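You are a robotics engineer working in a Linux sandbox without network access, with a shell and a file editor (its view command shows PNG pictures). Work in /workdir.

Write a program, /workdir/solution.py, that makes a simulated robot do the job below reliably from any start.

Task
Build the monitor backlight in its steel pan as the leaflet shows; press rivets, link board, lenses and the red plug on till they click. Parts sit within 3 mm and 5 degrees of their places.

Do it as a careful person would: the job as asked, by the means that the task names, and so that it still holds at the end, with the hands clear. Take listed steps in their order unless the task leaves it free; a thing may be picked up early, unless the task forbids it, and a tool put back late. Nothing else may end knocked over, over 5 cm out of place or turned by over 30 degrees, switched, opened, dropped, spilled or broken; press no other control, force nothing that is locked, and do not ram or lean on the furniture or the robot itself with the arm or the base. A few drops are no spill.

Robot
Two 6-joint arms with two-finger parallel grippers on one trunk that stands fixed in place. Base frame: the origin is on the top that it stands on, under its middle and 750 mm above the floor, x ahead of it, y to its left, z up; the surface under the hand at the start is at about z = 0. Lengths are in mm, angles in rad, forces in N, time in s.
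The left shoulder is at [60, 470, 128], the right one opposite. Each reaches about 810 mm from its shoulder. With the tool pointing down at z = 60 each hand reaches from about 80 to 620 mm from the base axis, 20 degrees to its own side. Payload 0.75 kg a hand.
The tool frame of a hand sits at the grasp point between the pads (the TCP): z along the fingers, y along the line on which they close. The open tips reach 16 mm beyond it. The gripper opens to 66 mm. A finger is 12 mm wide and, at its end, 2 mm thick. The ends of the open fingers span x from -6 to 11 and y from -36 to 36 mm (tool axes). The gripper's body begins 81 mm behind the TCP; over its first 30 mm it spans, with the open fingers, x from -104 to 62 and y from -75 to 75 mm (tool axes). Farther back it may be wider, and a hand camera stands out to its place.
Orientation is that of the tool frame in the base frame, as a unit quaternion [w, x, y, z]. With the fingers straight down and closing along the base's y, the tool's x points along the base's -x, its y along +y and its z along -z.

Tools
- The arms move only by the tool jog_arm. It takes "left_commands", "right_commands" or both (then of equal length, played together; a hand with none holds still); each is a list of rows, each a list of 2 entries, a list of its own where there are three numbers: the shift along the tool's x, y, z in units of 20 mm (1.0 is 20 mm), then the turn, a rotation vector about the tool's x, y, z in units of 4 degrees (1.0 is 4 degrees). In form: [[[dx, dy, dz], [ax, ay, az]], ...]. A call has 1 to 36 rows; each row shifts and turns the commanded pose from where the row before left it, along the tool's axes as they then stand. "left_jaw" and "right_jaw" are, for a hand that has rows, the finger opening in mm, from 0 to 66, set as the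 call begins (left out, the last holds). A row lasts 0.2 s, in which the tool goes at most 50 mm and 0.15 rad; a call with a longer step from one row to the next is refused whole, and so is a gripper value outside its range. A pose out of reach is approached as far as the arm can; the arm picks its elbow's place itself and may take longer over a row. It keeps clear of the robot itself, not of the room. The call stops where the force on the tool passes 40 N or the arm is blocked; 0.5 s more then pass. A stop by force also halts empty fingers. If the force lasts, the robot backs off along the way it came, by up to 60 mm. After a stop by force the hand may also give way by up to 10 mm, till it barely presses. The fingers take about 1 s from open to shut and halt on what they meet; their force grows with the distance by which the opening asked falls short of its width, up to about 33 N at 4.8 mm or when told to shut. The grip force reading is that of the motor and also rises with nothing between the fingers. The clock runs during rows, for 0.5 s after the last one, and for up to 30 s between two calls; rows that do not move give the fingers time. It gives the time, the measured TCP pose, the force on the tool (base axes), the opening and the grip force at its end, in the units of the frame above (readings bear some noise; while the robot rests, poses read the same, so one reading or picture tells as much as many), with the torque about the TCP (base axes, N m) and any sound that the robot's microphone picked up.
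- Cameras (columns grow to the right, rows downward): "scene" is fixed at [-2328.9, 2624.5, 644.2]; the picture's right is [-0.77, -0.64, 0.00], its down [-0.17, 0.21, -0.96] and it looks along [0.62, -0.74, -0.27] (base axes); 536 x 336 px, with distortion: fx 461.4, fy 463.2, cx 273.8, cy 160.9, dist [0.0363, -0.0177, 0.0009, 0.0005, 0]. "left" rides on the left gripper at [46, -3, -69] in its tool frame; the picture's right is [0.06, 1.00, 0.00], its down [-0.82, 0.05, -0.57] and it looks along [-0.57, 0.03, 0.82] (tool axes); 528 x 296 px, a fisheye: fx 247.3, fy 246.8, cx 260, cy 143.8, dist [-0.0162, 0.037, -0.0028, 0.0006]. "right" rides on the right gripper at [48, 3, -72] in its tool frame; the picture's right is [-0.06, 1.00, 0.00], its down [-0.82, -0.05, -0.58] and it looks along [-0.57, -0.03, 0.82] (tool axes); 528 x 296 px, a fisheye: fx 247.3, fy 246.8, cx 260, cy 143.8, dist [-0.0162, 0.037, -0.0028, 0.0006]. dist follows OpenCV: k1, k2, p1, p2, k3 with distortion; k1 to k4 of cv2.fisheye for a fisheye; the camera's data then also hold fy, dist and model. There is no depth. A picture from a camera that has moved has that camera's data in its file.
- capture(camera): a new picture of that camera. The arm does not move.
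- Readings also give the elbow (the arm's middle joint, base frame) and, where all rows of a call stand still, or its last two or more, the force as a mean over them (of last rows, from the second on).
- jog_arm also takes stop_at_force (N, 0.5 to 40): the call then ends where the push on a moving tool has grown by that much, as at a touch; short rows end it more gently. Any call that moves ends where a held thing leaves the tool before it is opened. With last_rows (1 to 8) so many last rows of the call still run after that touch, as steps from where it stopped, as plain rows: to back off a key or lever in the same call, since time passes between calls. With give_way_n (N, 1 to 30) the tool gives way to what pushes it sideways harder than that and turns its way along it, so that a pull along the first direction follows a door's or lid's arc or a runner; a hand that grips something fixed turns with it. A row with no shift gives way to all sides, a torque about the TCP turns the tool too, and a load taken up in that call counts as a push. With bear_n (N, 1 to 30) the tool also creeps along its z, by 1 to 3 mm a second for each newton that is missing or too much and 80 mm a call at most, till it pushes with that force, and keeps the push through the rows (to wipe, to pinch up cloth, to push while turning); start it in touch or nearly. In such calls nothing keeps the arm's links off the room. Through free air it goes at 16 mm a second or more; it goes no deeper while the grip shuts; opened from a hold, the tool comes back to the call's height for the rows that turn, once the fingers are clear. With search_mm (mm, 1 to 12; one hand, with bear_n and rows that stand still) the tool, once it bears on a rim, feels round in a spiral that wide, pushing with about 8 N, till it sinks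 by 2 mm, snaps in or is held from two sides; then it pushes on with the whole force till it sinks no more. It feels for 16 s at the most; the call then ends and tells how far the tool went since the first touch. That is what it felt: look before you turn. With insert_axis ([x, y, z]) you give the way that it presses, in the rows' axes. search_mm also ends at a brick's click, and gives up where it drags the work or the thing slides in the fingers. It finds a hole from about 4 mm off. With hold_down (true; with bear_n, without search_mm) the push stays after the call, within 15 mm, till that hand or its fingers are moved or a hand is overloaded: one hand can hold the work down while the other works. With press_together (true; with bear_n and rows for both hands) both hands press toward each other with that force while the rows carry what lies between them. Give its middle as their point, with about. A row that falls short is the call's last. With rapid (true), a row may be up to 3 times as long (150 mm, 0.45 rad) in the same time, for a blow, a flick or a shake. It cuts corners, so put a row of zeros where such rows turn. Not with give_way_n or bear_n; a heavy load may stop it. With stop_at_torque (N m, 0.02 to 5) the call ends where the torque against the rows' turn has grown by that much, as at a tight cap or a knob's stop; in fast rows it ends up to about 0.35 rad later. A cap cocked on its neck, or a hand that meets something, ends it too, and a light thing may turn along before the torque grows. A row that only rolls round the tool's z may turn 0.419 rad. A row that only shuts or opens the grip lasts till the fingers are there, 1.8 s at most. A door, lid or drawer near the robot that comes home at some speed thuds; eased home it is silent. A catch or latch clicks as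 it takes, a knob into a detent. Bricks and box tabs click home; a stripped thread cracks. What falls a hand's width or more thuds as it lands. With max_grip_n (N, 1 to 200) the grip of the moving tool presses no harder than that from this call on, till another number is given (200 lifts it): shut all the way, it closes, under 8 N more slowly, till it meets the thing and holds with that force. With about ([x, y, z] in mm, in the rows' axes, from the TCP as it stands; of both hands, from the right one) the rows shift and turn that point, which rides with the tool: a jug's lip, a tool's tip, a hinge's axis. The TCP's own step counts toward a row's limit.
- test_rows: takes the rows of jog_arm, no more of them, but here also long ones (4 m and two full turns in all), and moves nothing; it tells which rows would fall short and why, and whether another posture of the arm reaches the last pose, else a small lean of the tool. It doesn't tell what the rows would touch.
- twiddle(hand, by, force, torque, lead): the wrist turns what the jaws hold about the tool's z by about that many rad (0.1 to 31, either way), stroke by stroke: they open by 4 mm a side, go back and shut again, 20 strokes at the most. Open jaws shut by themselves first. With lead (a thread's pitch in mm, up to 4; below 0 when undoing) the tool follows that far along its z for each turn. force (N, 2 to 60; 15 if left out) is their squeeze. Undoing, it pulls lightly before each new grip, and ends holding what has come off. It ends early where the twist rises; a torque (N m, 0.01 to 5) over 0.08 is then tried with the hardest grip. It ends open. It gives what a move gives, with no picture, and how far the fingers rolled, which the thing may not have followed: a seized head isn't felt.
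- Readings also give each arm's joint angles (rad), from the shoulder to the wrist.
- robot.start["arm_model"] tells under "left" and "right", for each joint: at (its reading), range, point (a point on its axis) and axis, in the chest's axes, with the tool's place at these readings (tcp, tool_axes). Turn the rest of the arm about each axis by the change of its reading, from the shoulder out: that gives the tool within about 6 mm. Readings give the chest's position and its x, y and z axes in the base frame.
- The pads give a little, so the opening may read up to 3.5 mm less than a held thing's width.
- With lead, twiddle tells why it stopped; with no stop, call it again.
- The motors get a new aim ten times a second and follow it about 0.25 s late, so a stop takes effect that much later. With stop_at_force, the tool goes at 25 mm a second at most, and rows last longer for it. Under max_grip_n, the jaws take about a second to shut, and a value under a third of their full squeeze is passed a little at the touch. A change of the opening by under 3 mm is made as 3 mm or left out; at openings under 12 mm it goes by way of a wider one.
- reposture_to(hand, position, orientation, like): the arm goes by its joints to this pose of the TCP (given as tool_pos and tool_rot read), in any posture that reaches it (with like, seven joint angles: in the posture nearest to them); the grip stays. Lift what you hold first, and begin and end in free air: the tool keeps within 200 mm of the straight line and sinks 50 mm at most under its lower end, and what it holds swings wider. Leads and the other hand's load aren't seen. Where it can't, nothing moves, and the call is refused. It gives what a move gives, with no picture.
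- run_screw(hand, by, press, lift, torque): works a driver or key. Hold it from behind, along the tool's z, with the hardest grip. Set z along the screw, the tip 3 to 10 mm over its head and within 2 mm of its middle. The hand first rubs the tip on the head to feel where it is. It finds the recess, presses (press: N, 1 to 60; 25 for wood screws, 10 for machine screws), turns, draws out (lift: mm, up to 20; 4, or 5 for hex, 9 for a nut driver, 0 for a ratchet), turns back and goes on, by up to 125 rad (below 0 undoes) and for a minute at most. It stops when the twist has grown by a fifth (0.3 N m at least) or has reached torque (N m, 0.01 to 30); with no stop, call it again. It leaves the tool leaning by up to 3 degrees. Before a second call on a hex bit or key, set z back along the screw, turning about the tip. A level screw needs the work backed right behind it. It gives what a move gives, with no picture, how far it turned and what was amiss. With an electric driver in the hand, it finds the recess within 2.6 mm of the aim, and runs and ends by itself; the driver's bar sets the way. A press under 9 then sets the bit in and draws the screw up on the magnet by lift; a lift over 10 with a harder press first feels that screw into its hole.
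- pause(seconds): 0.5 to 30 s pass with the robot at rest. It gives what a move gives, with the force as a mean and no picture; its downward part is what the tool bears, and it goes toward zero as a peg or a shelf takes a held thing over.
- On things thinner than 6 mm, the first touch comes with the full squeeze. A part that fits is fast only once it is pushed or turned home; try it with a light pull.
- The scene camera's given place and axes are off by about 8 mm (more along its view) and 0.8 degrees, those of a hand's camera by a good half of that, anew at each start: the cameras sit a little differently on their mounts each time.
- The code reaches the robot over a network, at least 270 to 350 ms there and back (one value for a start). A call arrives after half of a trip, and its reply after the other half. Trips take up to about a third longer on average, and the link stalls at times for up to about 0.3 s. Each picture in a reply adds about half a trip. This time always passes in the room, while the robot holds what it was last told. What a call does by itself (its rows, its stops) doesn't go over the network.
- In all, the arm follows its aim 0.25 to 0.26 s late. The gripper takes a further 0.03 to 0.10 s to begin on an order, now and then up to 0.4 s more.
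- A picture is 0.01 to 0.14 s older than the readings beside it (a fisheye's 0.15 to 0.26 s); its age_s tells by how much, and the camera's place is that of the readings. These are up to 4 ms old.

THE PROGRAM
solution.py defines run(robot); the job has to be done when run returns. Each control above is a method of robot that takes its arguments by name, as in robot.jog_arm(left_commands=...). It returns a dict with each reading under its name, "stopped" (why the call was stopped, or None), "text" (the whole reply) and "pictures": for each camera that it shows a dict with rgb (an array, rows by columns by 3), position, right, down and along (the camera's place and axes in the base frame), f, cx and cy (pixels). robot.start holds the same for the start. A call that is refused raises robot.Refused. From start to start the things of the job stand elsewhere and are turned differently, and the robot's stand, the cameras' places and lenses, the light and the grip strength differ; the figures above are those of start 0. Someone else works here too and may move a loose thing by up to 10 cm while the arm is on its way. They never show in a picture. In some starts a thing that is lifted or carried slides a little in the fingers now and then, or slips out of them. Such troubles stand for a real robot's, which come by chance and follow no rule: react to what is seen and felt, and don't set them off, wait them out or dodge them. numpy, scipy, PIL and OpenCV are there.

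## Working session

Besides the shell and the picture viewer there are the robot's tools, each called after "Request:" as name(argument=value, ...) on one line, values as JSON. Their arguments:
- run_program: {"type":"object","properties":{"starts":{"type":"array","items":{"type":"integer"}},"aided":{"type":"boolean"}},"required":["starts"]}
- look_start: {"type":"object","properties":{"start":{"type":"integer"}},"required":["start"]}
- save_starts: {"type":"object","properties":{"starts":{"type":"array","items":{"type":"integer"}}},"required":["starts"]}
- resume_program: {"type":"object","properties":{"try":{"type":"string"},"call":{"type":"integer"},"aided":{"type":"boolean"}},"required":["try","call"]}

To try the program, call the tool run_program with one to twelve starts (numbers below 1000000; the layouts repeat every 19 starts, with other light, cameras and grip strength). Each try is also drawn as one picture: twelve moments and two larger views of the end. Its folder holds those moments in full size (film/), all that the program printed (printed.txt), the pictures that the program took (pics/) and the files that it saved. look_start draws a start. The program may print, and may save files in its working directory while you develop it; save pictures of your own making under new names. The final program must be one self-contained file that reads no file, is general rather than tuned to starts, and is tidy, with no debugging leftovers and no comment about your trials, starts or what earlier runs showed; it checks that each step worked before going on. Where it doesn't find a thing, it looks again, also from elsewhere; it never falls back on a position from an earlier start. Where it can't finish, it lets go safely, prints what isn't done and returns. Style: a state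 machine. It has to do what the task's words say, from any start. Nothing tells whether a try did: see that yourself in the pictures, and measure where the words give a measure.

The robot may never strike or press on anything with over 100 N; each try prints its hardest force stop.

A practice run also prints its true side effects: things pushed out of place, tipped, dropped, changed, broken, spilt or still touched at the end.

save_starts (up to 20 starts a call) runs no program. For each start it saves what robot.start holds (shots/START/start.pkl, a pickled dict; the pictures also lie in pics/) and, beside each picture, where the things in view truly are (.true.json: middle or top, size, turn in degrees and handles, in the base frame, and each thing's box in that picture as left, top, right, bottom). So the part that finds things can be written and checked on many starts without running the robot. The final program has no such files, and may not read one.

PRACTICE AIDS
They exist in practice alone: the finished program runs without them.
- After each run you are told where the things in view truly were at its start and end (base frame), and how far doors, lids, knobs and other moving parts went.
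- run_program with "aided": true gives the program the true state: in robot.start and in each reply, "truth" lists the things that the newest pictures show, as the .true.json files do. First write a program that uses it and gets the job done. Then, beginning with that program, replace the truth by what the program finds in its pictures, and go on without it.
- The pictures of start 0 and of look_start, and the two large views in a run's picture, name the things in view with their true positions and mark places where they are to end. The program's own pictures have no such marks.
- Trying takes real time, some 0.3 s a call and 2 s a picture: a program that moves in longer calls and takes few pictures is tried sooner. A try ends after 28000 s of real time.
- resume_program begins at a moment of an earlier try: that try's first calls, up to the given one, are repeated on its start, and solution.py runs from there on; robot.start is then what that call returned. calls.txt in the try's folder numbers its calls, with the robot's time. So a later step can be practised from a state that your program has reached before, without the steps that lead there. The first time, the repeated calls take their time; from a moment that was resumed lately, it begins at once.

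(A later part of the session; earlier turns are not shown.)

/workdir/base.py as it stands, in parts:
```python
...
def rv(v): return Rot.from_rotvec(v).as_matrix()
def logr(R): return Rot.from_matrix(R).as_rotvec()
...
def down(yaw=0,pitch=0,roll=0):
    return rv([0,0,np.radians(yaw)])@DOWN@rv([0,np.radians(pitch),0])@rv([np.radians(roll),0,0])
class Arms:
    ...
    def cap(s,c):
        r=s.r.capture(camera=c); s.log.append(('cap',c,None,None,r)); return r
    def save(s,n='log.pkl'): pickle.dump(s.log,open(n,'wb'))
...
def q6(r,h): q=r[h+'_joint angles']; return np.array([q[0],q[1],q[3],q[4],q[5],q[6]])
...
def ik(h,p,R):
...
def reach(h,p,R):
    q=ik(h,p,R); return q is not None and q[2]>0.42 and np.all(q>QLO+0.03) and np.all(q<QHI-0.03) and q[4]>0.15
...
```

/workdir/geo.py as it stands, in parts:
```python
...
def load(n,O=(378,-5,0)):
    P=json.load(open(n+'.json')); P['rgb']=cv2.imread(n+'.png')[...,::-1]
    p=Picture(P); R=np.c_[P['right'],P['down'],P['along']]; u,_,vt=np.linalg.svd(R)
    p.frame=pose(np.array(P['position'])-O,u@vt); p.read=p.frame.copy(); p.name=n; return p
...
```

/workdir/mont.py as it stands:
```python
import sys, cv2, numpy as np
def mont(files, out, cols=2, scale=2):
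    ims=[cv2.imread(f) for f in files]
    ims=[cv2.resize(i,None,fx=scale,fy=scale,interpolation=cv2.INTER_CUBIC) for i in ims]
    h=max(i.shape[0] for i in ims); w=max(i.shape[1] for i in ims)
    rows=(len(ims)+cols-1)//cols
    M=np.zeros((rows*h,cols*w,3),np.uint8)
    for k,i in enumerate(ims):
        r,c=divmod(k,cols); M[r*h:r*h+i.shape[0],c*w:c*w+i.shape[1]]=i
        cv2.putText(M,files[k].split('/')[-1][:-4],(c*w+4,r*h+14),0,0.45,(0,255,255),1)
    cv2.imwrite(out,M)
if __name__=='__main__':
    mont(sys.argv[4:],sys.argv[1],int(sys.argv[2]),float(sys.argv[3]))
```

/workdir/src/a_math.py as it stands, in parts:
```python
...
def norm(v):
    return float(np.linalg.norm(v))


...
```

View /workdir/v/a.png

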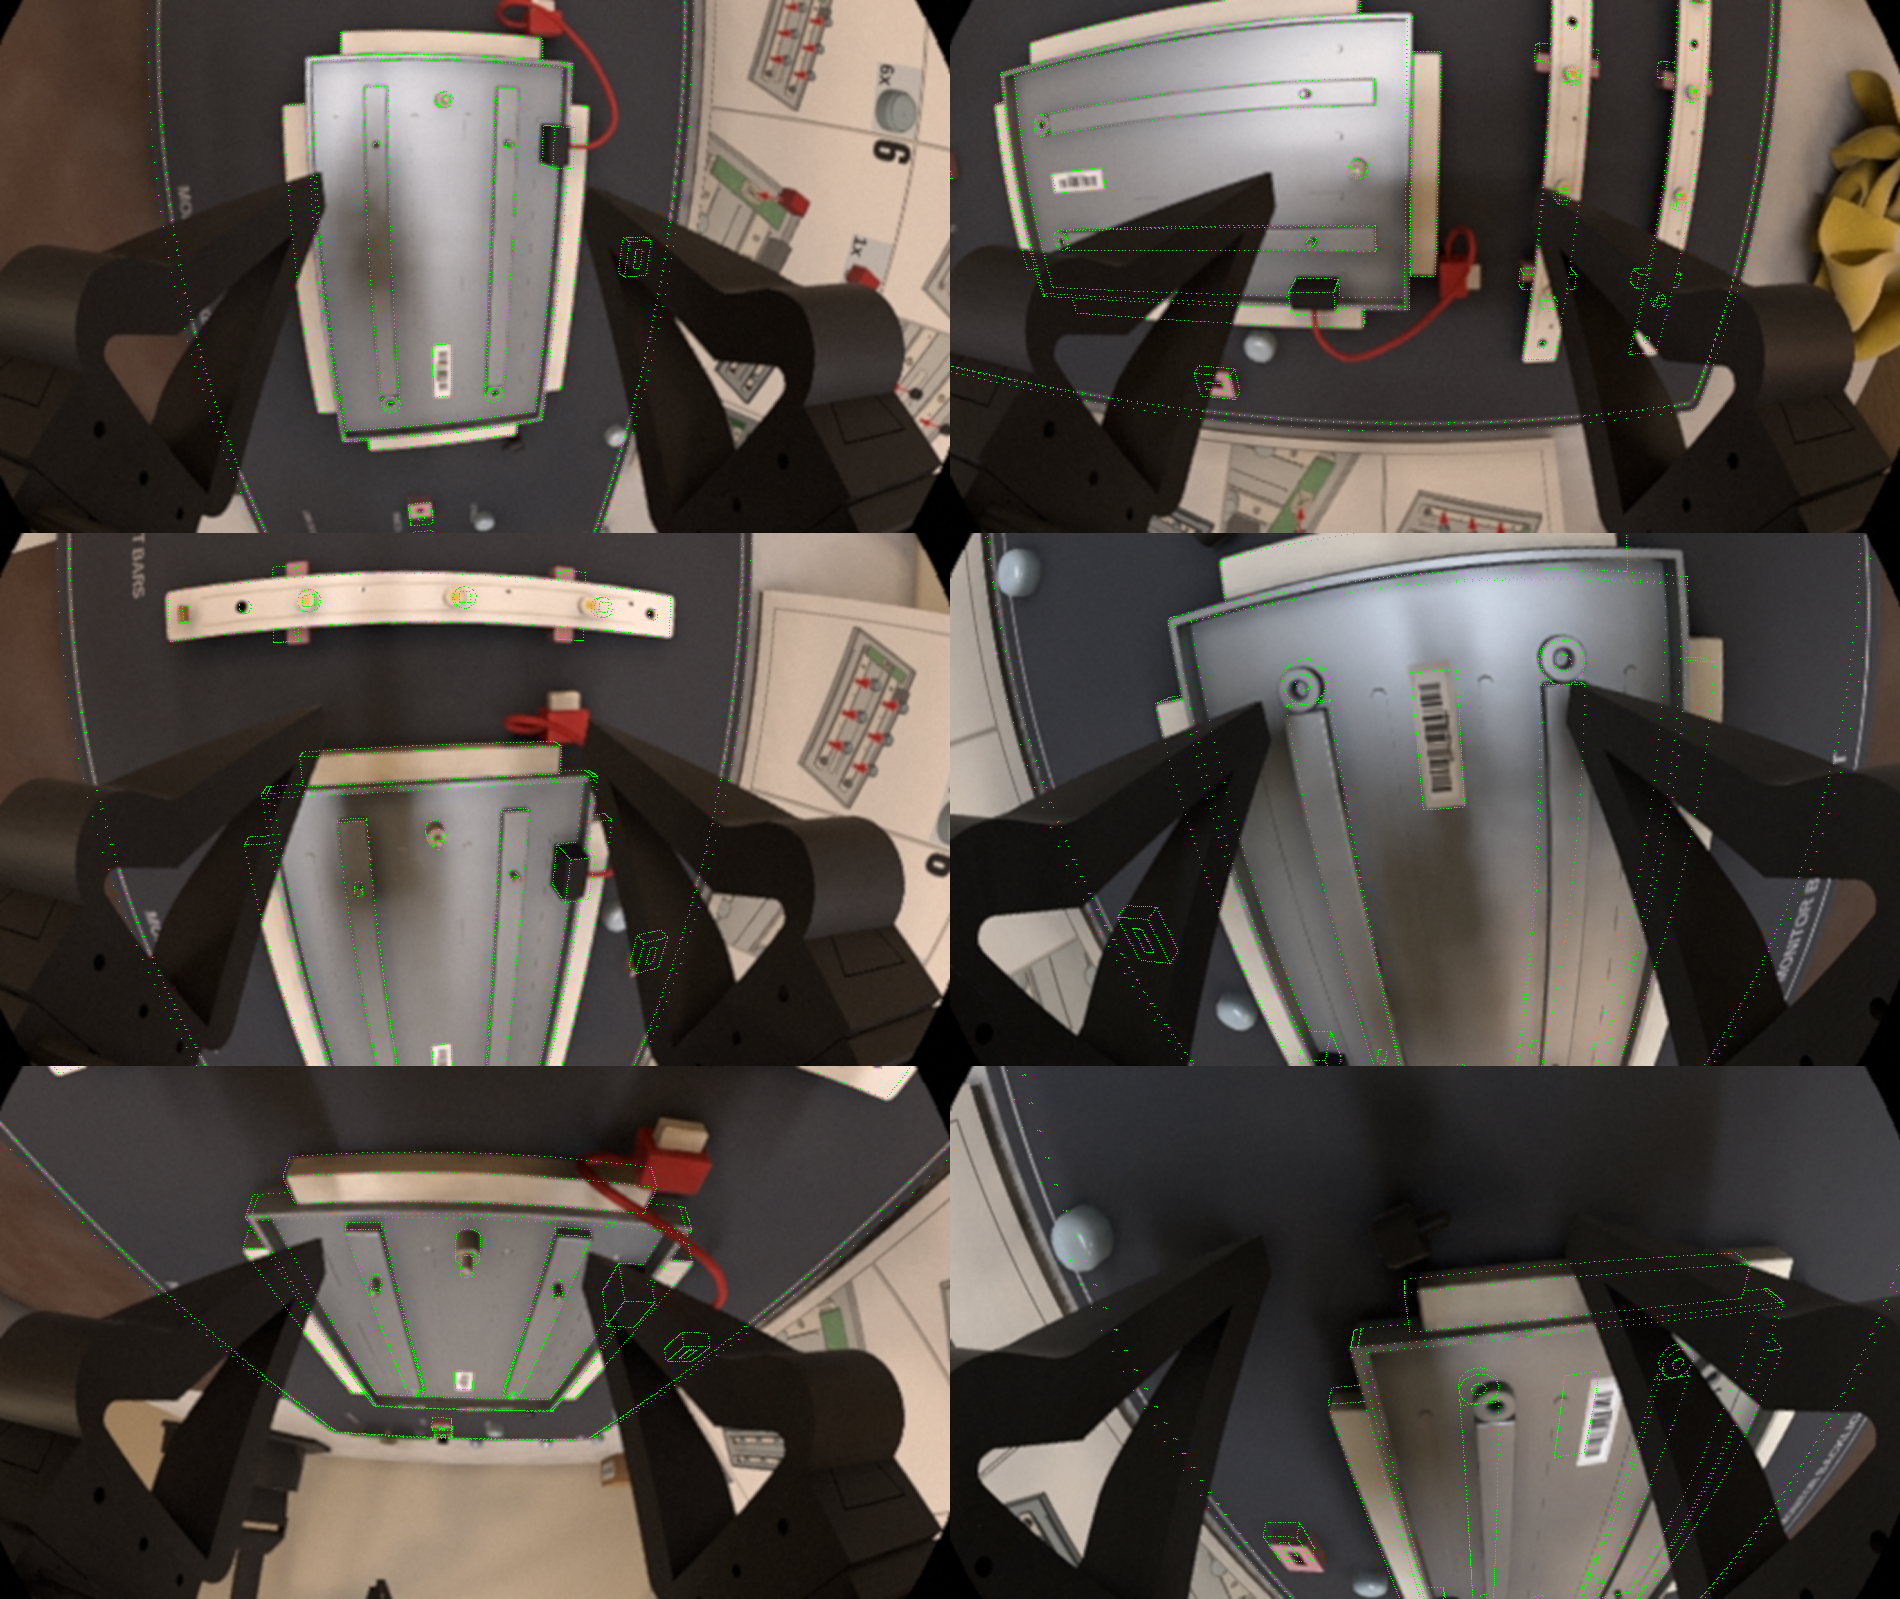

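```bash
cd /workdir; cat base.py > solution.py; cat >> solution.py <<'EOF'
def run(robot):
    A=Arms(robot); t0=time.time()
    O=np.array([t['centre'] for t in robot.start['truth'] if 'pan' in t['name']][0]); O[2]=0
    def go(h,p,R,**k):
        if not reach(h,p,R): return False
        A.go(h,p,R,**k); return True
    go('right',[289,-300,200],down(0)); go('left',[289,300,200],down(0))
    for h,s in (('left',1),('right',-1)):
        go(h,[330,s*400,250],down(0,-45))
        for j in (66,45,25,12,0):
            go(h,[330,s*400,250],down(0,-45),jaw=j,rest=7); A.cap(h)
        go(h,[289,s*300,200],down(0),jaw=66)
    go('right',[330,-150,200],down(0),jaw=30)
    go('left',[330,60,250],down(-90,-55))
    go('right',[330,-50,200],down(0)); A.cap('left')
    go('right',[330,-50,200],down(90)); A.cap('left')
    go('right',[330,-50,200],down(45)); A.cap('left')
    go('right',[330,-50,200],down(0),jaw=0,rest=6); A.cap('left')
    go('right',[289,-300,200],down(0),jaw=66); go('left',[289,300,200],down(0))
    rng=np.random.default_rng(int(O[0]+O[1]))
    for h,s in (('left',1),('right',-1)):
        n=0
        while n<26:
            p=O+[rng.uniform(-80,80),s*rng.uniform(-30,190),rng.uniform(85,130)]
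            R=down(-s*45+rng.uniform(-120,120),rng.uniform(-40,40) if n%2 else 0)
            q=ik(h,p,R)
            if q is None or abs(q[5])>2.6 or abs(q[3])>1.3: continue
            d=R@[-.57,0,.82]; hit=p+d*(p[2]/max(-d[2],.5))-O
            if abs(hit[0])>110 or abs(hit[1])>200: continue
            if not all(reach(h,A.cmd[h][0]*(1-t)+p*t,A.cmd[h][1]@rv(t*logr(A.cmd[h][1].T@R))) for t in np.linspace(.1,1,10)): continue
            if np.linalg.norm(logr(A.cmd[h][1].T@R))>2.2: continue
            if go(h,p,R,rest=2): A.cap(h); n+=1
        go(h,[289,s*300,200],down(-s*45))
    A.save()
EOF
```

```text
(no output)
```

Request:
run_program(starts=[12,0], aided=true)

```text
start 12: the program ran to its end; ended at 251 s after 144 calls; force stops 0; side effects: none; picture: runs/005_start12/film.png
truly, at the start (base frame, mm): white light bar middle [328.0, 230.0, 19.0], turned 0.0 degrees; white light bar middle [328.0, 295.0, 19.0], turned 0.0 degrees; round lens middle [341.0, -138.0, 12.0], turned 15.0 degrees; round lens middle [396.0, -217.0, 12.0], turned -44.0 degrees; round lens middle [471.0, -188.0, 12.0], turned -128.0 degrees; black push rivet middle [438.0, -136.0, 13.0], turned -39.0 degrees; round lens middle [294.0, -125.0, 12.0], turned 24.0 degrees; round lens middle [341.0, -189.0, 12.0], turned 167.0 degrees; round lens middle [354.0, -242.0, 12.0], turned -57.0 degrees; black push rivet middle [271.0, -156.0, 13.0], turned 42.0 degrees; green link board middle [310.0, -317.0, 8.0], turned -140.0 degrees; red power plug middle [467.0, 31.0, 13.0], turned 81.0 degrees; steel backlight pan middle [328.0, 45.0, 17.0], turned -90.0 degrees; red power lead middle [416.0, 60.0, 17.0]; black kit board middle [328.0, 45.0, 8.0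], turned -90.0 degrees; leaflet middle [596.0, 45.0, 133.0], turned -90.0 degrees
truly, at the end (base frame, mm): white light bar middle [328.0, 230.0, 19.0], turned 0.0 degrees; white light bar middle [328.0, 295.0, 19.0], turned 0.0 degrees; round lens middle [341.0, -138.0, 12.0], turned 15.0 degrees; round lens middle [396.0, -217.0, 12.0], turned -44.0 degrees; round lens middle [471.0, -188.0, 12.0], turned -128.0 degrees; black push rivet middle [438.0, -136.0, 13.0], turned -39.0 degrees; round lens middle [294.0, -125.0, 12.0], turned 24.0 degrees; round lens middle [341.0, -189.0, 12.0], turned 167.0 degrees; round lens middle [354.0, -242.0, 12.0], turned -57.0 degrees; black push rivet middle [271.0, -156.0, 13.0], turned 42.0 degrees; green link board middle [310.0, -317.0, 8.0], turned -140.0 degrees; red power plug middle [467.0, 31.0, 13.0], turned 81.0 degrees; yellow cloth middle [354.0, 472.0, 22.0], its own corners [[244.0, 441.0, 1.0], [367.0, 435.0, 1.0], [398.0, 553.0, 1.0], [325.0, 418.0, 22.0]], 18% lying open; steel backlight pan middle [328.0, 45.0, 17.0], turned -90.0 degrees; black kit board middle [328.0, 45.0, 8.0], turned -90.0 degrees; red power lead middle [416.0, 60.0, 17.0]
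, 1.157, 0.281, 1.208, 0.29] None [] 202.9
right cmd [248.1 -22.6 112.6] err [-80.4  27.9  22.2] [ -7.41  25.11 -28.71] F [-0.1, -1.6, -2.9] q [1.183, 0.595, 0.0, 1.072, 0.412, 1.662, 0.019] None [] 205.8
right cmd [311.6  10.5 113.5] err [-82.2  -5.8   5.5] [ -5.83  24.98 -27.86] F [-3.0, -4.0, 0.4] q [1.061, 0.632, 0.0, 1.059, 0.433, 1.593, -0.543] None [] 208.5
right cmd [379.3 -35.8 106.8] err [-120.3  -29.5  -19.4] [ -6.39  25.72 -27.33] F [4.6, 6.0, -1.6] q [0.953, 0.555, 0.0, 1.304, 0.368, 1.564, 0.14] None [] 211.6
right cmd [253.3 -96.8  90.5] err [-123.5   35.8   45.8] [ -6.17  24.79 -27.85] F [1.6, 3.9, -0.8] q [1.232, 0.295, 0.0, 1.532, 0.36, 1.456, 1.218] None [] 214.9
right cmd [302.  -47.9 119.9] err [-104.6    5.6   19.2] [ -5.87  25.06 -27.  ] F [-3.7, -6.9, -1.4] q [1.089, 0.457, 0.0, 1.286, 0.394, 1.607, 1.909] None [] 218.1
right cmd [347.7 -95.2 106.3] err [-138.6   -7.5    7.7] [ -6.36  25.14 -27.82] F [3.9, 5.6, -0.4] q [0.96, 0.368, 0.0, 1.553, 0.461, 1.557, 1.004] None [] 221.1
right cmd [362.5 -38.8  90.8] err [-121.4  -25.7   -2.3] [ -5.41  25.32 -27.77] F [-2.9, -6.4, -0.4] q [0.984, 0.508, 0.0, 1.377, 0.379, 1.508, 2.105] None [] 224.7
right cmd [325.3 -32.1 107.5] err [-102.    -8.1    7.7] [ -5.86  25.09 -28.5 ] F [-2.8, -4.6, -0.3] q [0.976, 0.733, 0.0, 1.021, 0.595, 1.904, 0.716] None [] 228.8
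right cmd [ 315.1 -106.9  122.3] err [-126.2    8.7   19.9] [ -6.24  25.36 -28.33] F [2.8, 6.4, 0.7] q [1.044, 0.278, 0.0, 1.555, 0.389, 1.545, 0.33] None [] 231.4
right cmd [ 299.3 -139.3   97. ] err [-148.7   19.    37.4] [ -5.93  25.21 -27.88] F [2.9, 3.9, -1.2] q [1.119, 0.126, 0.0, 1.78, 0.37, 1.386, 0.545] None [] 233.6
right cmd [ 271.  -136.5   91.9] err [-142.8   28.1   51. ] [ -5.45  24.62 -27.71] F [-1.5, -5.9, -0.6] q [1.169, 0.154, 0.0, 1.728, 0.408, 1.44, 1.714] None [] 237.1
right cmd [348.8 -37.2  89. ] err [-124.   -17.9    2.4] [ -5.91  25.26 -27.69] F [-4.1, -5.3, 0.6] q [1.002, 0.311, 0.0, 1.688, 0.497, 1.103, -0.363] None [] 241.9
right cmd [ 323.5 -111.2   97.9] err [-142.8    2.2   19.7] [ -6.52  25.46 -28.71] F [1.2, 0.8, -1.7] q [1.047, 0.264, 0.0, 1.667, 0.393, 1.459, -0.382] None [] 244.2
right cmd [275.1  59.4  94.5] err [-58.4   5.9   8.7] [ -5.82  25.19 -27.93] F [-4.5, -10.9, -1.3] q [1.155, 0.803, 0.0, 0.782, 0.37, 1.578, 0.302] None [] 247.0
right cmd [ 289. -300.  200.] err [-173.7   43.3   64.9] [ -5.11  25.14 -27.33] F [2.4, 2.8, 1.1] q [0.979, -0.351, 0.0, 1.871, 0.389, 1.843, 0.742] None [] 250.4

start 0: the program ran to its end; ended at 246 s after 144 calls; force stops 0; side effects: none; picture: runs/005_start0/film.png
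truly, at the start (base frame, mm): white light bar middle [378.0, 180.0, 19.0], turned 0.0 degrees; white light bar middle [378.0, 245.0, 19.0], turned 0.0 degrees; round lens middle [474.0, 29.0, 12.0], turned 139.0 degrees; round lens middle [411.0, -237.0, 12.0], turned 120.0 degrees; round lens middle [395.0, -331.0, 9.0], turned 1.0 degrees; black push rivet middle [428.0, -146.0, 13.0], turned -64.0 degrees; round lens middle [518.0, -159.0, 12.0], turned 158.0 degrees; round lens middle [481.0, -331.0, 9.0], turned 111.0 degrees; round lens middle [544.0, -315.0, 9.0], turned 24.0 degrees; black push rivet middle [358.0, -255.0, 17.0], turned -90.0 degrees; green link board middle [296.0, -285.0, 15.0], turned 90.0 degrees; red power plug middle [430.0, 135.0, 13.0], turned -62.0 degrees; red power lead middle [438.0, 109.0, 29.0]; steel backlight pan middle [378.0, -5.0, 17.0], turned -90.0 degrees; black kit board middle [378.0, -5.0, 8.0], turned -90.0 degrees; leaflet middle [646.0, -5.0, 133.0], turned -90.0 degrees
truly, at the end (base frame, mm): white light bar middle [378.0, 180.0, 19.0], turned 0.0 degrees; white light bar middle [378.0, 245.0, 19.0], turned 0.0 degrees; round lens middle [474.0, 29.0, 12.0], turned 139.0 degrees; round lens middle [411.0, -237.0, 12.0], turned 120.0 degrees; round lens middle [395.0, -331.0, 9.0], turned 1.0 degrees; black push rivet middle [428.0, -146.0, 13.0], turned -64.0 degrees; round lens middle [518.0, -159.0, 12.0], turned 158.0 degrees; round lens middle [544.0, -315.0, 9.0], turned 24.0 degrees; black push rivet middle [358.0, -255.0, 17.0], turned -90.0 degrees; green link board middle [296.0, -285.0, 15.0], turned 90.0 degrees; red power plug middle [430.0, 135.0, 13.0], turned -62.0 degrees; yellow cloth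 middle [404.0, 422.0, 22.0], its own corners [[294.0, 391.0, 1.0], [417.0, 385.0, 1.0], [448.0, 503.0, 1.0], [375.0, 368.0, 22.0]], 18% lying open; red power lead middle [438.0, 109.0, 29.0]; steel backlight pan middle [378.0, -5.0, 17.0], turned -90.0 degrees; black kit board middle [378.0, -5.0, 8.0], turned -90.0 degrees; coils carton middle [308.0, 434.0, -194.0], turned -91.0 degrees
truly, parts that move: spares box lid turns from 90 (shut) to 0 (open) degrees: -0 at the start, -0 to -0 on the way, -0 at the end; spares box lid flap turns from 90 (shut) to 0 (open) degrees: 0 at the start, 0 to 0 on the way, 0 at the end; spares box back wall turns from 90 (shut) to 0 (open) degrees: -0 at the start, -0 to -0 on the way, -0 at the end
ght cmd [ 303.3 -146.8   90.5] err [ 0.9 -0.5 -5.6] [-0.49  0.22 -0.4 ] F [4.1, 4.3, -0.3] q [0.939, 0.216, 0.0, 1.78, -0.037, 1.1, 0.518] None [] 197.0
right cmd [352.  -97.9 119.9] err [-4.5 -1.   0.7] [-0.23  0.04  0.58] F [-3.3, -3.3, -0.3] q [0.913, 0.415, 0.0, 1.349, -0.002, 1.379, 1.271] None [] 200.2
right cmd [ 397.7 -145.2  106.3] err [-2.   0.4 -0.5] [-0.12  0.19 -0.19] F [-5.5, -4.6, -0.9] q [0.75, 0.496, 0.0, 1.274, 0.045, 1.482, 0.382] None [] 203.2
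right cmd [412.5 -88.8  90.8] err [ 0.5 -4.2 -0.4] [-0.11  0.04 -0.39] F [-5.4, -6.8, -1.6] q [0.819, 0.611, 0.0, 1.124, 0.0, 1.407, 1.524] None [] 206.6
right cmd [375.3 -82.1 107.5] err [ 1.7 -2.8  0.6] [-0.15  0.11 -0.84] F [-6.9, -8.6, -1.6] q [0.869, 0.869, 0.0, 0.635, 0.035, 1.986, 0.101] None [] 210.8
right cmd [ 365.1 -156.9  122.3] err [-2.5  1.5 -6.2] [-0.66  0.39  0.04] F [4.6, 6.0, -0.1] q [0.806, 0.316, 0.0, 1.522, -0.002, 1.318, -0.353] None [] 213.2
right cmd [ 349.3 -189.3   97. ] err [-1.8  1.4 -3.4] [-0.48  0.52  0.21] F [3.8, 4.3, -0.3] q [0.768, 0.192, 0.0, 1.784, 0.017, 1.112, -0.225] None [] 215.3
right cmd [ 321.  -186.5   91.9] err [ 1.9 -1.5 -4.3] [-0.2   0.36 -0.12] F [2.5, 2.3, -1.1] q [0.82, 0.187, 0.0, 1.813, 0.003, 1.15, 0.967] None [] 218.8
right cmd [379.3  -6.9 112.3] err [ 3.7 -1.9 -0.2] [-0.43  0.24 -1.04] F [-3.1, -5.1, -1.2] q [0.983, 0.981, 0.0, 0.368, -0.066, 1.854, -0.874] None [] 223.7
right cmd [398.8 -87.2  89. ] err [-0.7 -0.4 -9.5] [-1.1   0.66  0.13] F [6.9, 8.2, -1.0] q [0.848, 0.611, 0.0, 1.161, -0.003, 1.391, -0.859] None [] 225.9
right cmd [ 373.5 -161.2   97.9] err [-1.1  0.6 -4.6] [-0.22  0.75 -0.17] F [5.1, 3.4, -1.4] q [0.586, 0.265, 0.0, 1.752, 0.515, 1.047, -1.499] None [] 228.4
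right cmd [309.3 -21.5 113.8] err [ 2.6 -2.8 -0. ] [-0.02  0.11 -0.49] F [-4.4, -8.1, -2.5] q [1.056, 0.579, 0.0, 1.101, 0.002, 1.461, 0.738] None [] 232.6
right cmd [398.6 -33.9 103.2] err [-1.2 -2.1 -0.8] [-0.25  0.4  -0.2 ] F [-5.4, -6.6, -1.4] q [0.918, 0.686, 0.0, 0.955, -0.021, 1.429, 0.291] None [] 234.9
right cmd [ 369.9 -162.9   98.3] err [-0.3  0.9 -6.8] [-0.35  0.57 -0.46] F [5.5, 3.9, -0.7] q [0.782, 0.34, 0.0, 1.569, 0.002, 1.246, -1.412] None [] 239.2
right cmd [ 344.3 -158.6   96.1] err [ 1.8 -0.4 -1.4] [ 0.05  0.33 -0.59] F [0.5, 0.9, 0.5] q [1.07, 0.325, 0.0, 1.682, -0.562, 1.265, -1.232] None [] 241.9
right cmd [ 289. -300.  200.] err [ 0.   1.7 -0.2] [0.17 0.19 0.54] F [3.6, 2.8, 1.4] q [0.639, -0.234, 0.0, 1.92, 0.005, 1.457, -0.155] None [] 246.1
```

```bash
cd /workdir; ls runs; python3 - <<'EOF'
exec(open('/workdir/base.py').read())
for run in ('005_start12','005_start0'):
  L=pickle.load(open(f'/workdir/runs/{run}/log.pkl','rb'))
  for i,(k,h,p,R,r) in enumerate(L):
    ex=[x for x in r if not x.startswith(('left_','right_','chest','left joints','right joints')) and x not in('stopped','text','clock','pictures','taken')]
    if ex or r['stopped']: print(run,i,h,p,r['stopped'],[(x,r[x]) for x in ex],q6(r,h))
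EOF
python3 mont.py v/a.png 2 1.8 $(ls runs/005_start0/pics/*left.png | sed -n '2p;4p;6p;7,10p') $(ls runs/005_start0/pics/*right.png | sed -n '4p')
```

```text
002_start0
003_start0
004_start0
005_start0
005_start12
005_start12 0 right [ 289. -300.  200.] None [('truth', [{'name': 'white light bar', 'centre': [328.0, 230.0, 19.0], 'size': [200.0, 18.0, 8.0], 'yaw': 0.0, 'tilt': 0, 'foot_top_z': [15.0, 23.0]}, {'name': 'white light bar', 'centre': [328.0, 295.0, 19.0], 'size': [200.0, 18.0, 8.0], 'yaw': 0.0, 'tilt': 0, 'foot_top_z': [15.0, 23.0]}, {'name': 'round lens', 'centre': [341.0, -138.0, 12.0], 'size': [17.0, 17.0, 10.0], 'yaw': 15.0, 'tilt': 0, 'foot_top_z': [7.0, 17.0]}, {'name': 'round lens', 'centre': [396.0, -217.0, 12.0], 'size': [17.0, 17.0, 10.0], 'yaw': -44.0, 'tilt': 0, 'foot_top_z': [7.0, 17.0]}, {'name': 'round lens', 'centre': [471.0, -188.0, 12.0], 'size': [17.0, 17.0, 10.0], 'yaw': -128.0, 'tilt': 0, 'foot_top_z': [7.0, 17.0]}, {'name': 'black push rivet', 'centre': [438.0, -136.0, 13.0], 'size': [12.0, 12.0, 16.0], 'yaw': -39.0, 'tilt': 91, 'foot_top_z': [6.0, 20.0]}, {'name': 'round lens', 'centre': [294.0, -125.0, 12.0], 'size': [17.0, 17.0, 10.0], 'yaw': 24.0, 'tilt': 0, 'foot_top_z': [7.0, 17.0]}, {'name': 'round lens', 'centre': [341.0, -189.0, 12.0], 'size': [17.0, 17.0, 10.0], 'yaw': 167.0, 'tilt': 0, 'foot_top_z': [7.0, 17.0]}, {'name': 'round lens', 'centre': [354.0, -242.0, 12.0], 'size': [17.0, 17.0, 10.0], 'yaw': -57.0, 'tilt': 0, 'foot_top_z': [7.0, 17.0]}, {'name': 'black push rivet', 'centre': [271.0, -156.0, 13.0], 'size': [12.0, 12.0, 16.0], 'yaw': 42.0, 'tilt': 91, 'foot_top_z': [6.0, 20.0]}, {'name': 'green link board', 'centre': [310.0, -317.0, 8.0], 'size': [16.0, 88.0, 17.0], 'yaw': -140.0, 'tilt': 109, 'foot_top_z': [-3.0,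 18.0]}, {'name': 'red power plug', 'centre': [467.0, 31.0, 13.0], 'size': [12.0, 18.0, 20.0], 'yaw': 81.0, 'tilt': 90, 'foot_top_z': [7.0, 19.0]}, {'name': 'steel backlight pan', 'centre': [328.0, 45.0, 17.0], 'size': [230.0, 136.0, 19.0], 'yaw': -90.0, 'tilt': 0, 'foot_top_z': [7.0, 26.0]}, {'name': 'red power lead', 'centre': [416.0, 60.0, 17.0], 'corners': [[393.0, 115.0, 23.0], [434.0, 21.0, 13.0], [460.0, 25.0, 13.0], [403.0, 114.0, 24.0]], 'top_z': 24.0}, {'name': 'black kit board', 'centre': [328.0, 45.0, 8.0], 'size': [640.0, 320.0, 16.0], 'yaw': -90.0, 'tilt': 0, 'foot_top_z': [0.0, 16.0]}, {'name': 'leaflet', 'centre': [596.0, 45.0, 133.0], 'size': [420.0, 193.0, 265.0], 'yaw': -90.0, 'tilt': 0, 'foot_top_z': [0.0, 265.0]}])] [ 0.642 -0.229  1.911  0.003  1.461  0.644]
005_start12 1 left [289. 300. 200.] None [('truth', [{'name': 'white light bar', 'centre': [328.0, 230.0, 19.0], 'size': [200.0, 18.0, 8.0], 'yaw': 0.0, 'tilt': 0, 'foot_top_z': [15.0, 23.0]}, {'name': 'white light bar', 'centre': [328.0, 295.0, 19.0], 'size': [200.0, 18.0, 8.0], 'yaw': 0.0, 'tilt': 0, 'foot_top_z': [15.0, 23.0]}, {'name': 'round lens', 'centre': [341.0, -138.0, 12.0], 'size': [17.0, 17.0, 10.0], 'yaw': 15.0, 'tilt': 0, 'foot_top_z': [7.0, 17.0]}, {'name': 'round lens', 'centre': [396.0, -217.0, 12.0], 'size': [17.0, 17.0, 10.0], 'yaw': -44.0, 'tilt': 0, 'foot_top_z': [7.0, 17.0]}, {'name': 'round lens', 'centre': [471.0, -188.0, 12.0], 'size': [17.0, 17.0, 10.0], 'yaw': -128.0, 'tilt': 0, 'foot_top_z': [7.0, 17.0]}, {'name': 'black push rivet', 'centre': [438.0, -136.0, 13.0], 'size': [12.0, 12.0, 16.0], 'yaw': -39.0, 'tilt': 91, 'foot_top_z': [6.0, 20.0]}, {'name': 'round lens', 'centre': [294.0, -125.0, 12.0], 'size': [17.0, 17.0, 10.0], 'yaw': 24.0, 'tilt': 0, 'foot_top_z':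 [7.0, 17.0]}, {'name': 'round lens', 'centre': [341.0, -189.0, 12.0], 'size': [17.0, 17.0, 10.0], 'yaw': 167.0, 'tilt': 0, 'foot_top_z': [7.0, 17.0]}, {'name': 'round lens', 'centre': [354.0, -242.0, 12.0], 'size': [17.0, 17.0, 10.0], 'yaw': -57.0, 'tilt': 0, 'foot_top_z': [7.0, 17.0]}, {'name': 'black push rivet', 'centre': [271.0, -156.0, 13.0], 'size': [12.0, 12.0, 16.0], 'yaw': 42.0, 'tilt': 91, 'foot_top_z': [6.0, 20.0]}, {'name': 'green link board', 'centre': [310.0, -317.0, 8.0], 'size': [16.0, 88.0, 17.0], 'yaw': -140.0, 'tilt': 109, 'foot_top_z': [-3.0, 18.0]}, {'name': 'red power plug', 'centre': [467.0, 31.0, 13.0], 'size': [12.0, 18.0, 20.0], 'yaw': 81.0, 'tilt': 90, 'foot_top_z': [7.0, 19.0]}, {'name': 'yellow cloth', 'centre': [354.0, 472.0, 22.0], 'corners': [[241.0, 446.0, 14.0], [244.0, 441.0, 1.0], [442.0, 472.0, 23.0], [425.0, 546.0, 2.0]], 'top_z': 76.0, 'own_corners': [[244.0, 441.0, 1.0], [367.0, 435.0, 1.0], [398.0, 553.0, 1.0], [325.0, 418.0, 22.0]], 'lies_open': 0.18}, {'name': 'steel backlight pan', 'centre': [328.0, 45.0, 17.0], 'size': [230.0, 136.0, 19.0], 'yaw': -90.0, 'tilt': 0, 'foot_top_z': [7.0, 26.0]}, {'name': 'black kit board', 'centre': [328.0, 45.0, 8.0], 'size': [640.0, 320.0, 16.0], 'yaw': -90.0, 'tilt': 0, 'foot_top_z': [0.0, 16.0]}, {'name': 'red power lead', 'centre': [416.0, 60.0, 17.0], 'corners': [[393.0, 115.0, 23.0], [434.0, 21.0, 13.0], [460.0, 25.0, 13.0], [403.0, 114.0, 24.0]], 'top_z': 24.0}])] [ 0.642 -0.227  1.911  0.003  1.457  0.644]
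005_start12 2 left [330. 400. 250.] None [('truth', [{'name': 'white light bar', 'centre': [328.0, 230.0, 19.0], 'size': [200.0, 18.0, 8.0], 'yaw': 0.0, 'tilt': 0, 'foot_top_z': [15.0, 23.0]}, {'name': 'white light bar', 'centre': [328.0, 295.0, 19.0], 'size': [200.0, 18.0, 8.0], 'yaw': 0.0, 'tilt': 0, 'foot_top_z': [15.0, 23.0]}, {'name': 'round lens', 'centre': [341.0, -138.0, 12.0], 'size': [17.0, 17.0, 10.0], 'yaw': 15.0, 'tilt': 0, 'foot_top_z': [7.0, 17.0]}, {'name': 'round lens', 'centre': [396.0, -217.0, 12.0], 'size': [17.0, 17.0, 10.0], 'yaw': -44.0, 'tilt': 0, 'foot_top_z': [7.0, 17.0]}, {'name': 'round lens', 'centre': [471.0, -188.0, 12.0], 'size': [17.0, 17.0, 10.0], 'yaw': -128.0, 'tilt': 0, 'foot_top_z': [7.0, 17.0]}, {'name': 'black push rivet', 'centre': [438.0, -136.0, 13.0], 'size': [12.0, 12.0, 16.0], 'yaw': -39.0, 'tilt': 91, 'foot_top_z': [6.0, 20.0]}, {'name': 'round lens', 'centre': [294.0, -125.0, 12.0], 'size': [17.0, 17.0, 10.0], 'yaw': 24.0, 'tilt': 0, 'foot_top_z': [7.0, 17.0]}, {'name': 'round lens', 'centre': [341.0, -189.0, 12.0], 'size': [17.0, 17.0, 10.0], 'yaw': 167.0, 'tilt': 0, 'foot_top_z': [7.0, 17.0]}, {'name': 'round lens', 'centre': [354.0, -242.0, 12.0], 'size': [17.0, 17.0, 10.0], 'yaw': -57.0, 'tilt': 0, 'foot_top_z': [7.0, 17.0]}, {'name': 'black push rivet', 'centre': [271.0, -156.0, 13.0], 'size': [12.0, 12.0, 16.0], 'yaw': 42.0, 'tilt': 91, 'foot_top_z': [6.0, 20.0]}, {'name': 'green link board', 'centre': [310.0, -317.0, 8.0], 'size': [16.0, 88.0, 17.0], 'yaw': -140.0, 'tilt': 109, 'foot_top_z': [-3.0, 18.0]}, {'name': 'red power plug', 'centre': [467.0, 31.0, 13.0], 'size': [12.0, 18.0, 20.0], 'yaw': 81.0, 'tilt': 90, 'foot_top_z': [7.0, 19.0]}, {'name': 'yellow cloth', 'centre': [354.0, 472.0, 22.0], 'corners': [[241.0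, 446.0, 14.0], [244.0, 441.0, 1.0], [442.0, 472.0, 23.0], [425.0, 546.0, 2.0]], 'top_z': 76.0, 'own_corners': [[244.0, 441.0, 1.0], [367.0, 435.0, 1.0], [398.0, 553.0, 1.0], [325.0, 418.0, 22.0]], 'lies_open': 0.18}, {'name': 'bezel clips carton', 'centre': [638.0, 395.0, 21.0], 'size': [85.0, 66.0, 41.0], 'yaw': -96.0, 'tilt': 0, 'foot_top_z': [0.0, 41.0]}, {'name': 'steel backlight pan', 'centre': [328.0, 45.0, 17.0], 'size': [230.0, 136.0, 19.0], 'yaw': -90.0, 'tilt': 0, 'foot_top_z': [7.0, 26.0]}, {'name': 'black kit board', 'centre': [328.0, 45.0, 8.0], 'size': [640.0, 320.0, 16.0], 'yaw': -90.0, 'tilt': 0, 'foot_top_z': [0.0, 16.0]}])] [ 0.482 -0.73   2.297 -0.408  0.892  0.634]
005_start12 3 left [330. 400. 250.] None [('truth', [{'name': 'white light bar', 'centre': [328.0, 230.0, 19.0], 'size': [200.0, 18.0, 8.0], 'yaw': 0.0, 'tilt': 0, 'foot_top_z': [15.0, 23.0]}, {'name': 'white light bar', 'centre': [328.0, 295.0, 19.0], 'size': [200.0, 18.0, 8.0], 'yaw': 0.0, 'tilt': 0, 'foot_top_z': [15.0, 23.0]}, {'name': 'round lens', 'centre': [341.0, -138.0, 12.0], 'size': [17.0, 17.0, 10.0], 'yaw': 15.0, 'tilt': 0, 'foot_top_z': [7.0, 17.0]}, {'name': 'round lens', 'centre': [396.0, -217.0, 12.0], 'size': [17.0, 17.0, 10.0], 'yaw': -44.0, 'tilt': 0, 'foot_top_z': [7.0, 17.0]}, {'name': 'round lens', 'centre': [471.0, -188.0, 12.0], 'size': [17.0, 17.0, 10.0], 'yaw': -128.0, 'tilt': 0, 'foot_top_z': [7.0, 17.0]}, {'name': 'black push rivet', 'centre': [438.0, -136.0, 13.0], 'size': [12.0, 12.0, 16.0], 'yaw': -39.0, 'tilt': 91, 'foot_top_z': [6.0, 20.0]}, {'name': 'round lens', 'centre': [294.0, -125.0, 12.0], 'size': [17.0, 17.0, 10.0], 'yaw': 24.0, 'tilt': 0, 'foot_top_z': [7.0, 17.0]}, {'name': 'round lens', 'centre': [341.0, -189.0, 12.0], 'size': [17.0, 17.0, 10.0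], 'yaw': 167.0, 'tilt': 0, 'foot_top_z': [7.0, 17.0]}, {'name': 'round lens', 'centre': [354.0, -242.0, 12.0], 'size': [17.0, 17.0, 10.0], 'yaw': -57.0, 'tilt': 0, 'foot_top_z': [7.0, 17.0]}, {'name': 'black push rivet', 'centre': [271.0, -156.0, 13.0], 'size': [12.0, 12.0, 16.0], 'yaw': 42.0, 'tilt': 91, 'foot_top_z': [6.0, 20.0]}, {'name': 'green link board', 'centre': [310.0, -317.0, 8.0], 'size': [16.0, 88.0, 17.0], 'yaw': -140.0, 'tilt': 109, 'foot_top_z': [-3.0, 18.0]}, {'name': 'red power plug', 'centre': [467.0, 31.0, 13.0], 'size': [12.0, 18.0, 20.0], 'yaw': 81.0, 'tilt': 90, 'foot_top_z': [7.0, 19.0]}, {'name': 'yellow cloth', 'centre': [354.0, 472.0, 22.0], 'corners': [[241.0, 446.0, 14.0], [244.0, 441.0, 1.0], [442.0, 472.0, 23.0], [425.0, 546.0, 2.0]], 'top_z': 76.0, 'own_corners': [[244.0, 441.0, 1.0], [367.0, 435.0, 1.0], [398.0, 553.0, 1.0], [325.0, 418.0, 22.0]], 'lies_open': 0.18}, {'name': 'bezel clips carton', 'centre': [638.0, 395.0, 21.0], 'size': [85.0, 66.0, 41.0], 'yaw': -96.0, 'tilt': 0, 'foot_top_z': [0.0, 41.0]}, {'name': 'steel backlight pan', 'centre': [328.0, 45.0, 17.0], 'size': [230.0, 136.0, 19.0], 'yaw': -90.0, 'tilt': 0, 'foot_top_z': [7.0, 26.0]}, {'name': 'black kit board', 'centre': [328.0, 45.0, 8.0], 'size': [640.0, 320.0, 16.0], 'yaw': -90.0, 'tilt': 0, 'foot_top_z': [0.0, 16.0]}])] [ 0.482 -0.73   2.3   -0.408  0.888  0.632]Traceback (most recent call last):
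  File "<stdin>", line 6, in <module>
  File "<string>", line 46, in q6
KeyError: 'left_joint angles'
```

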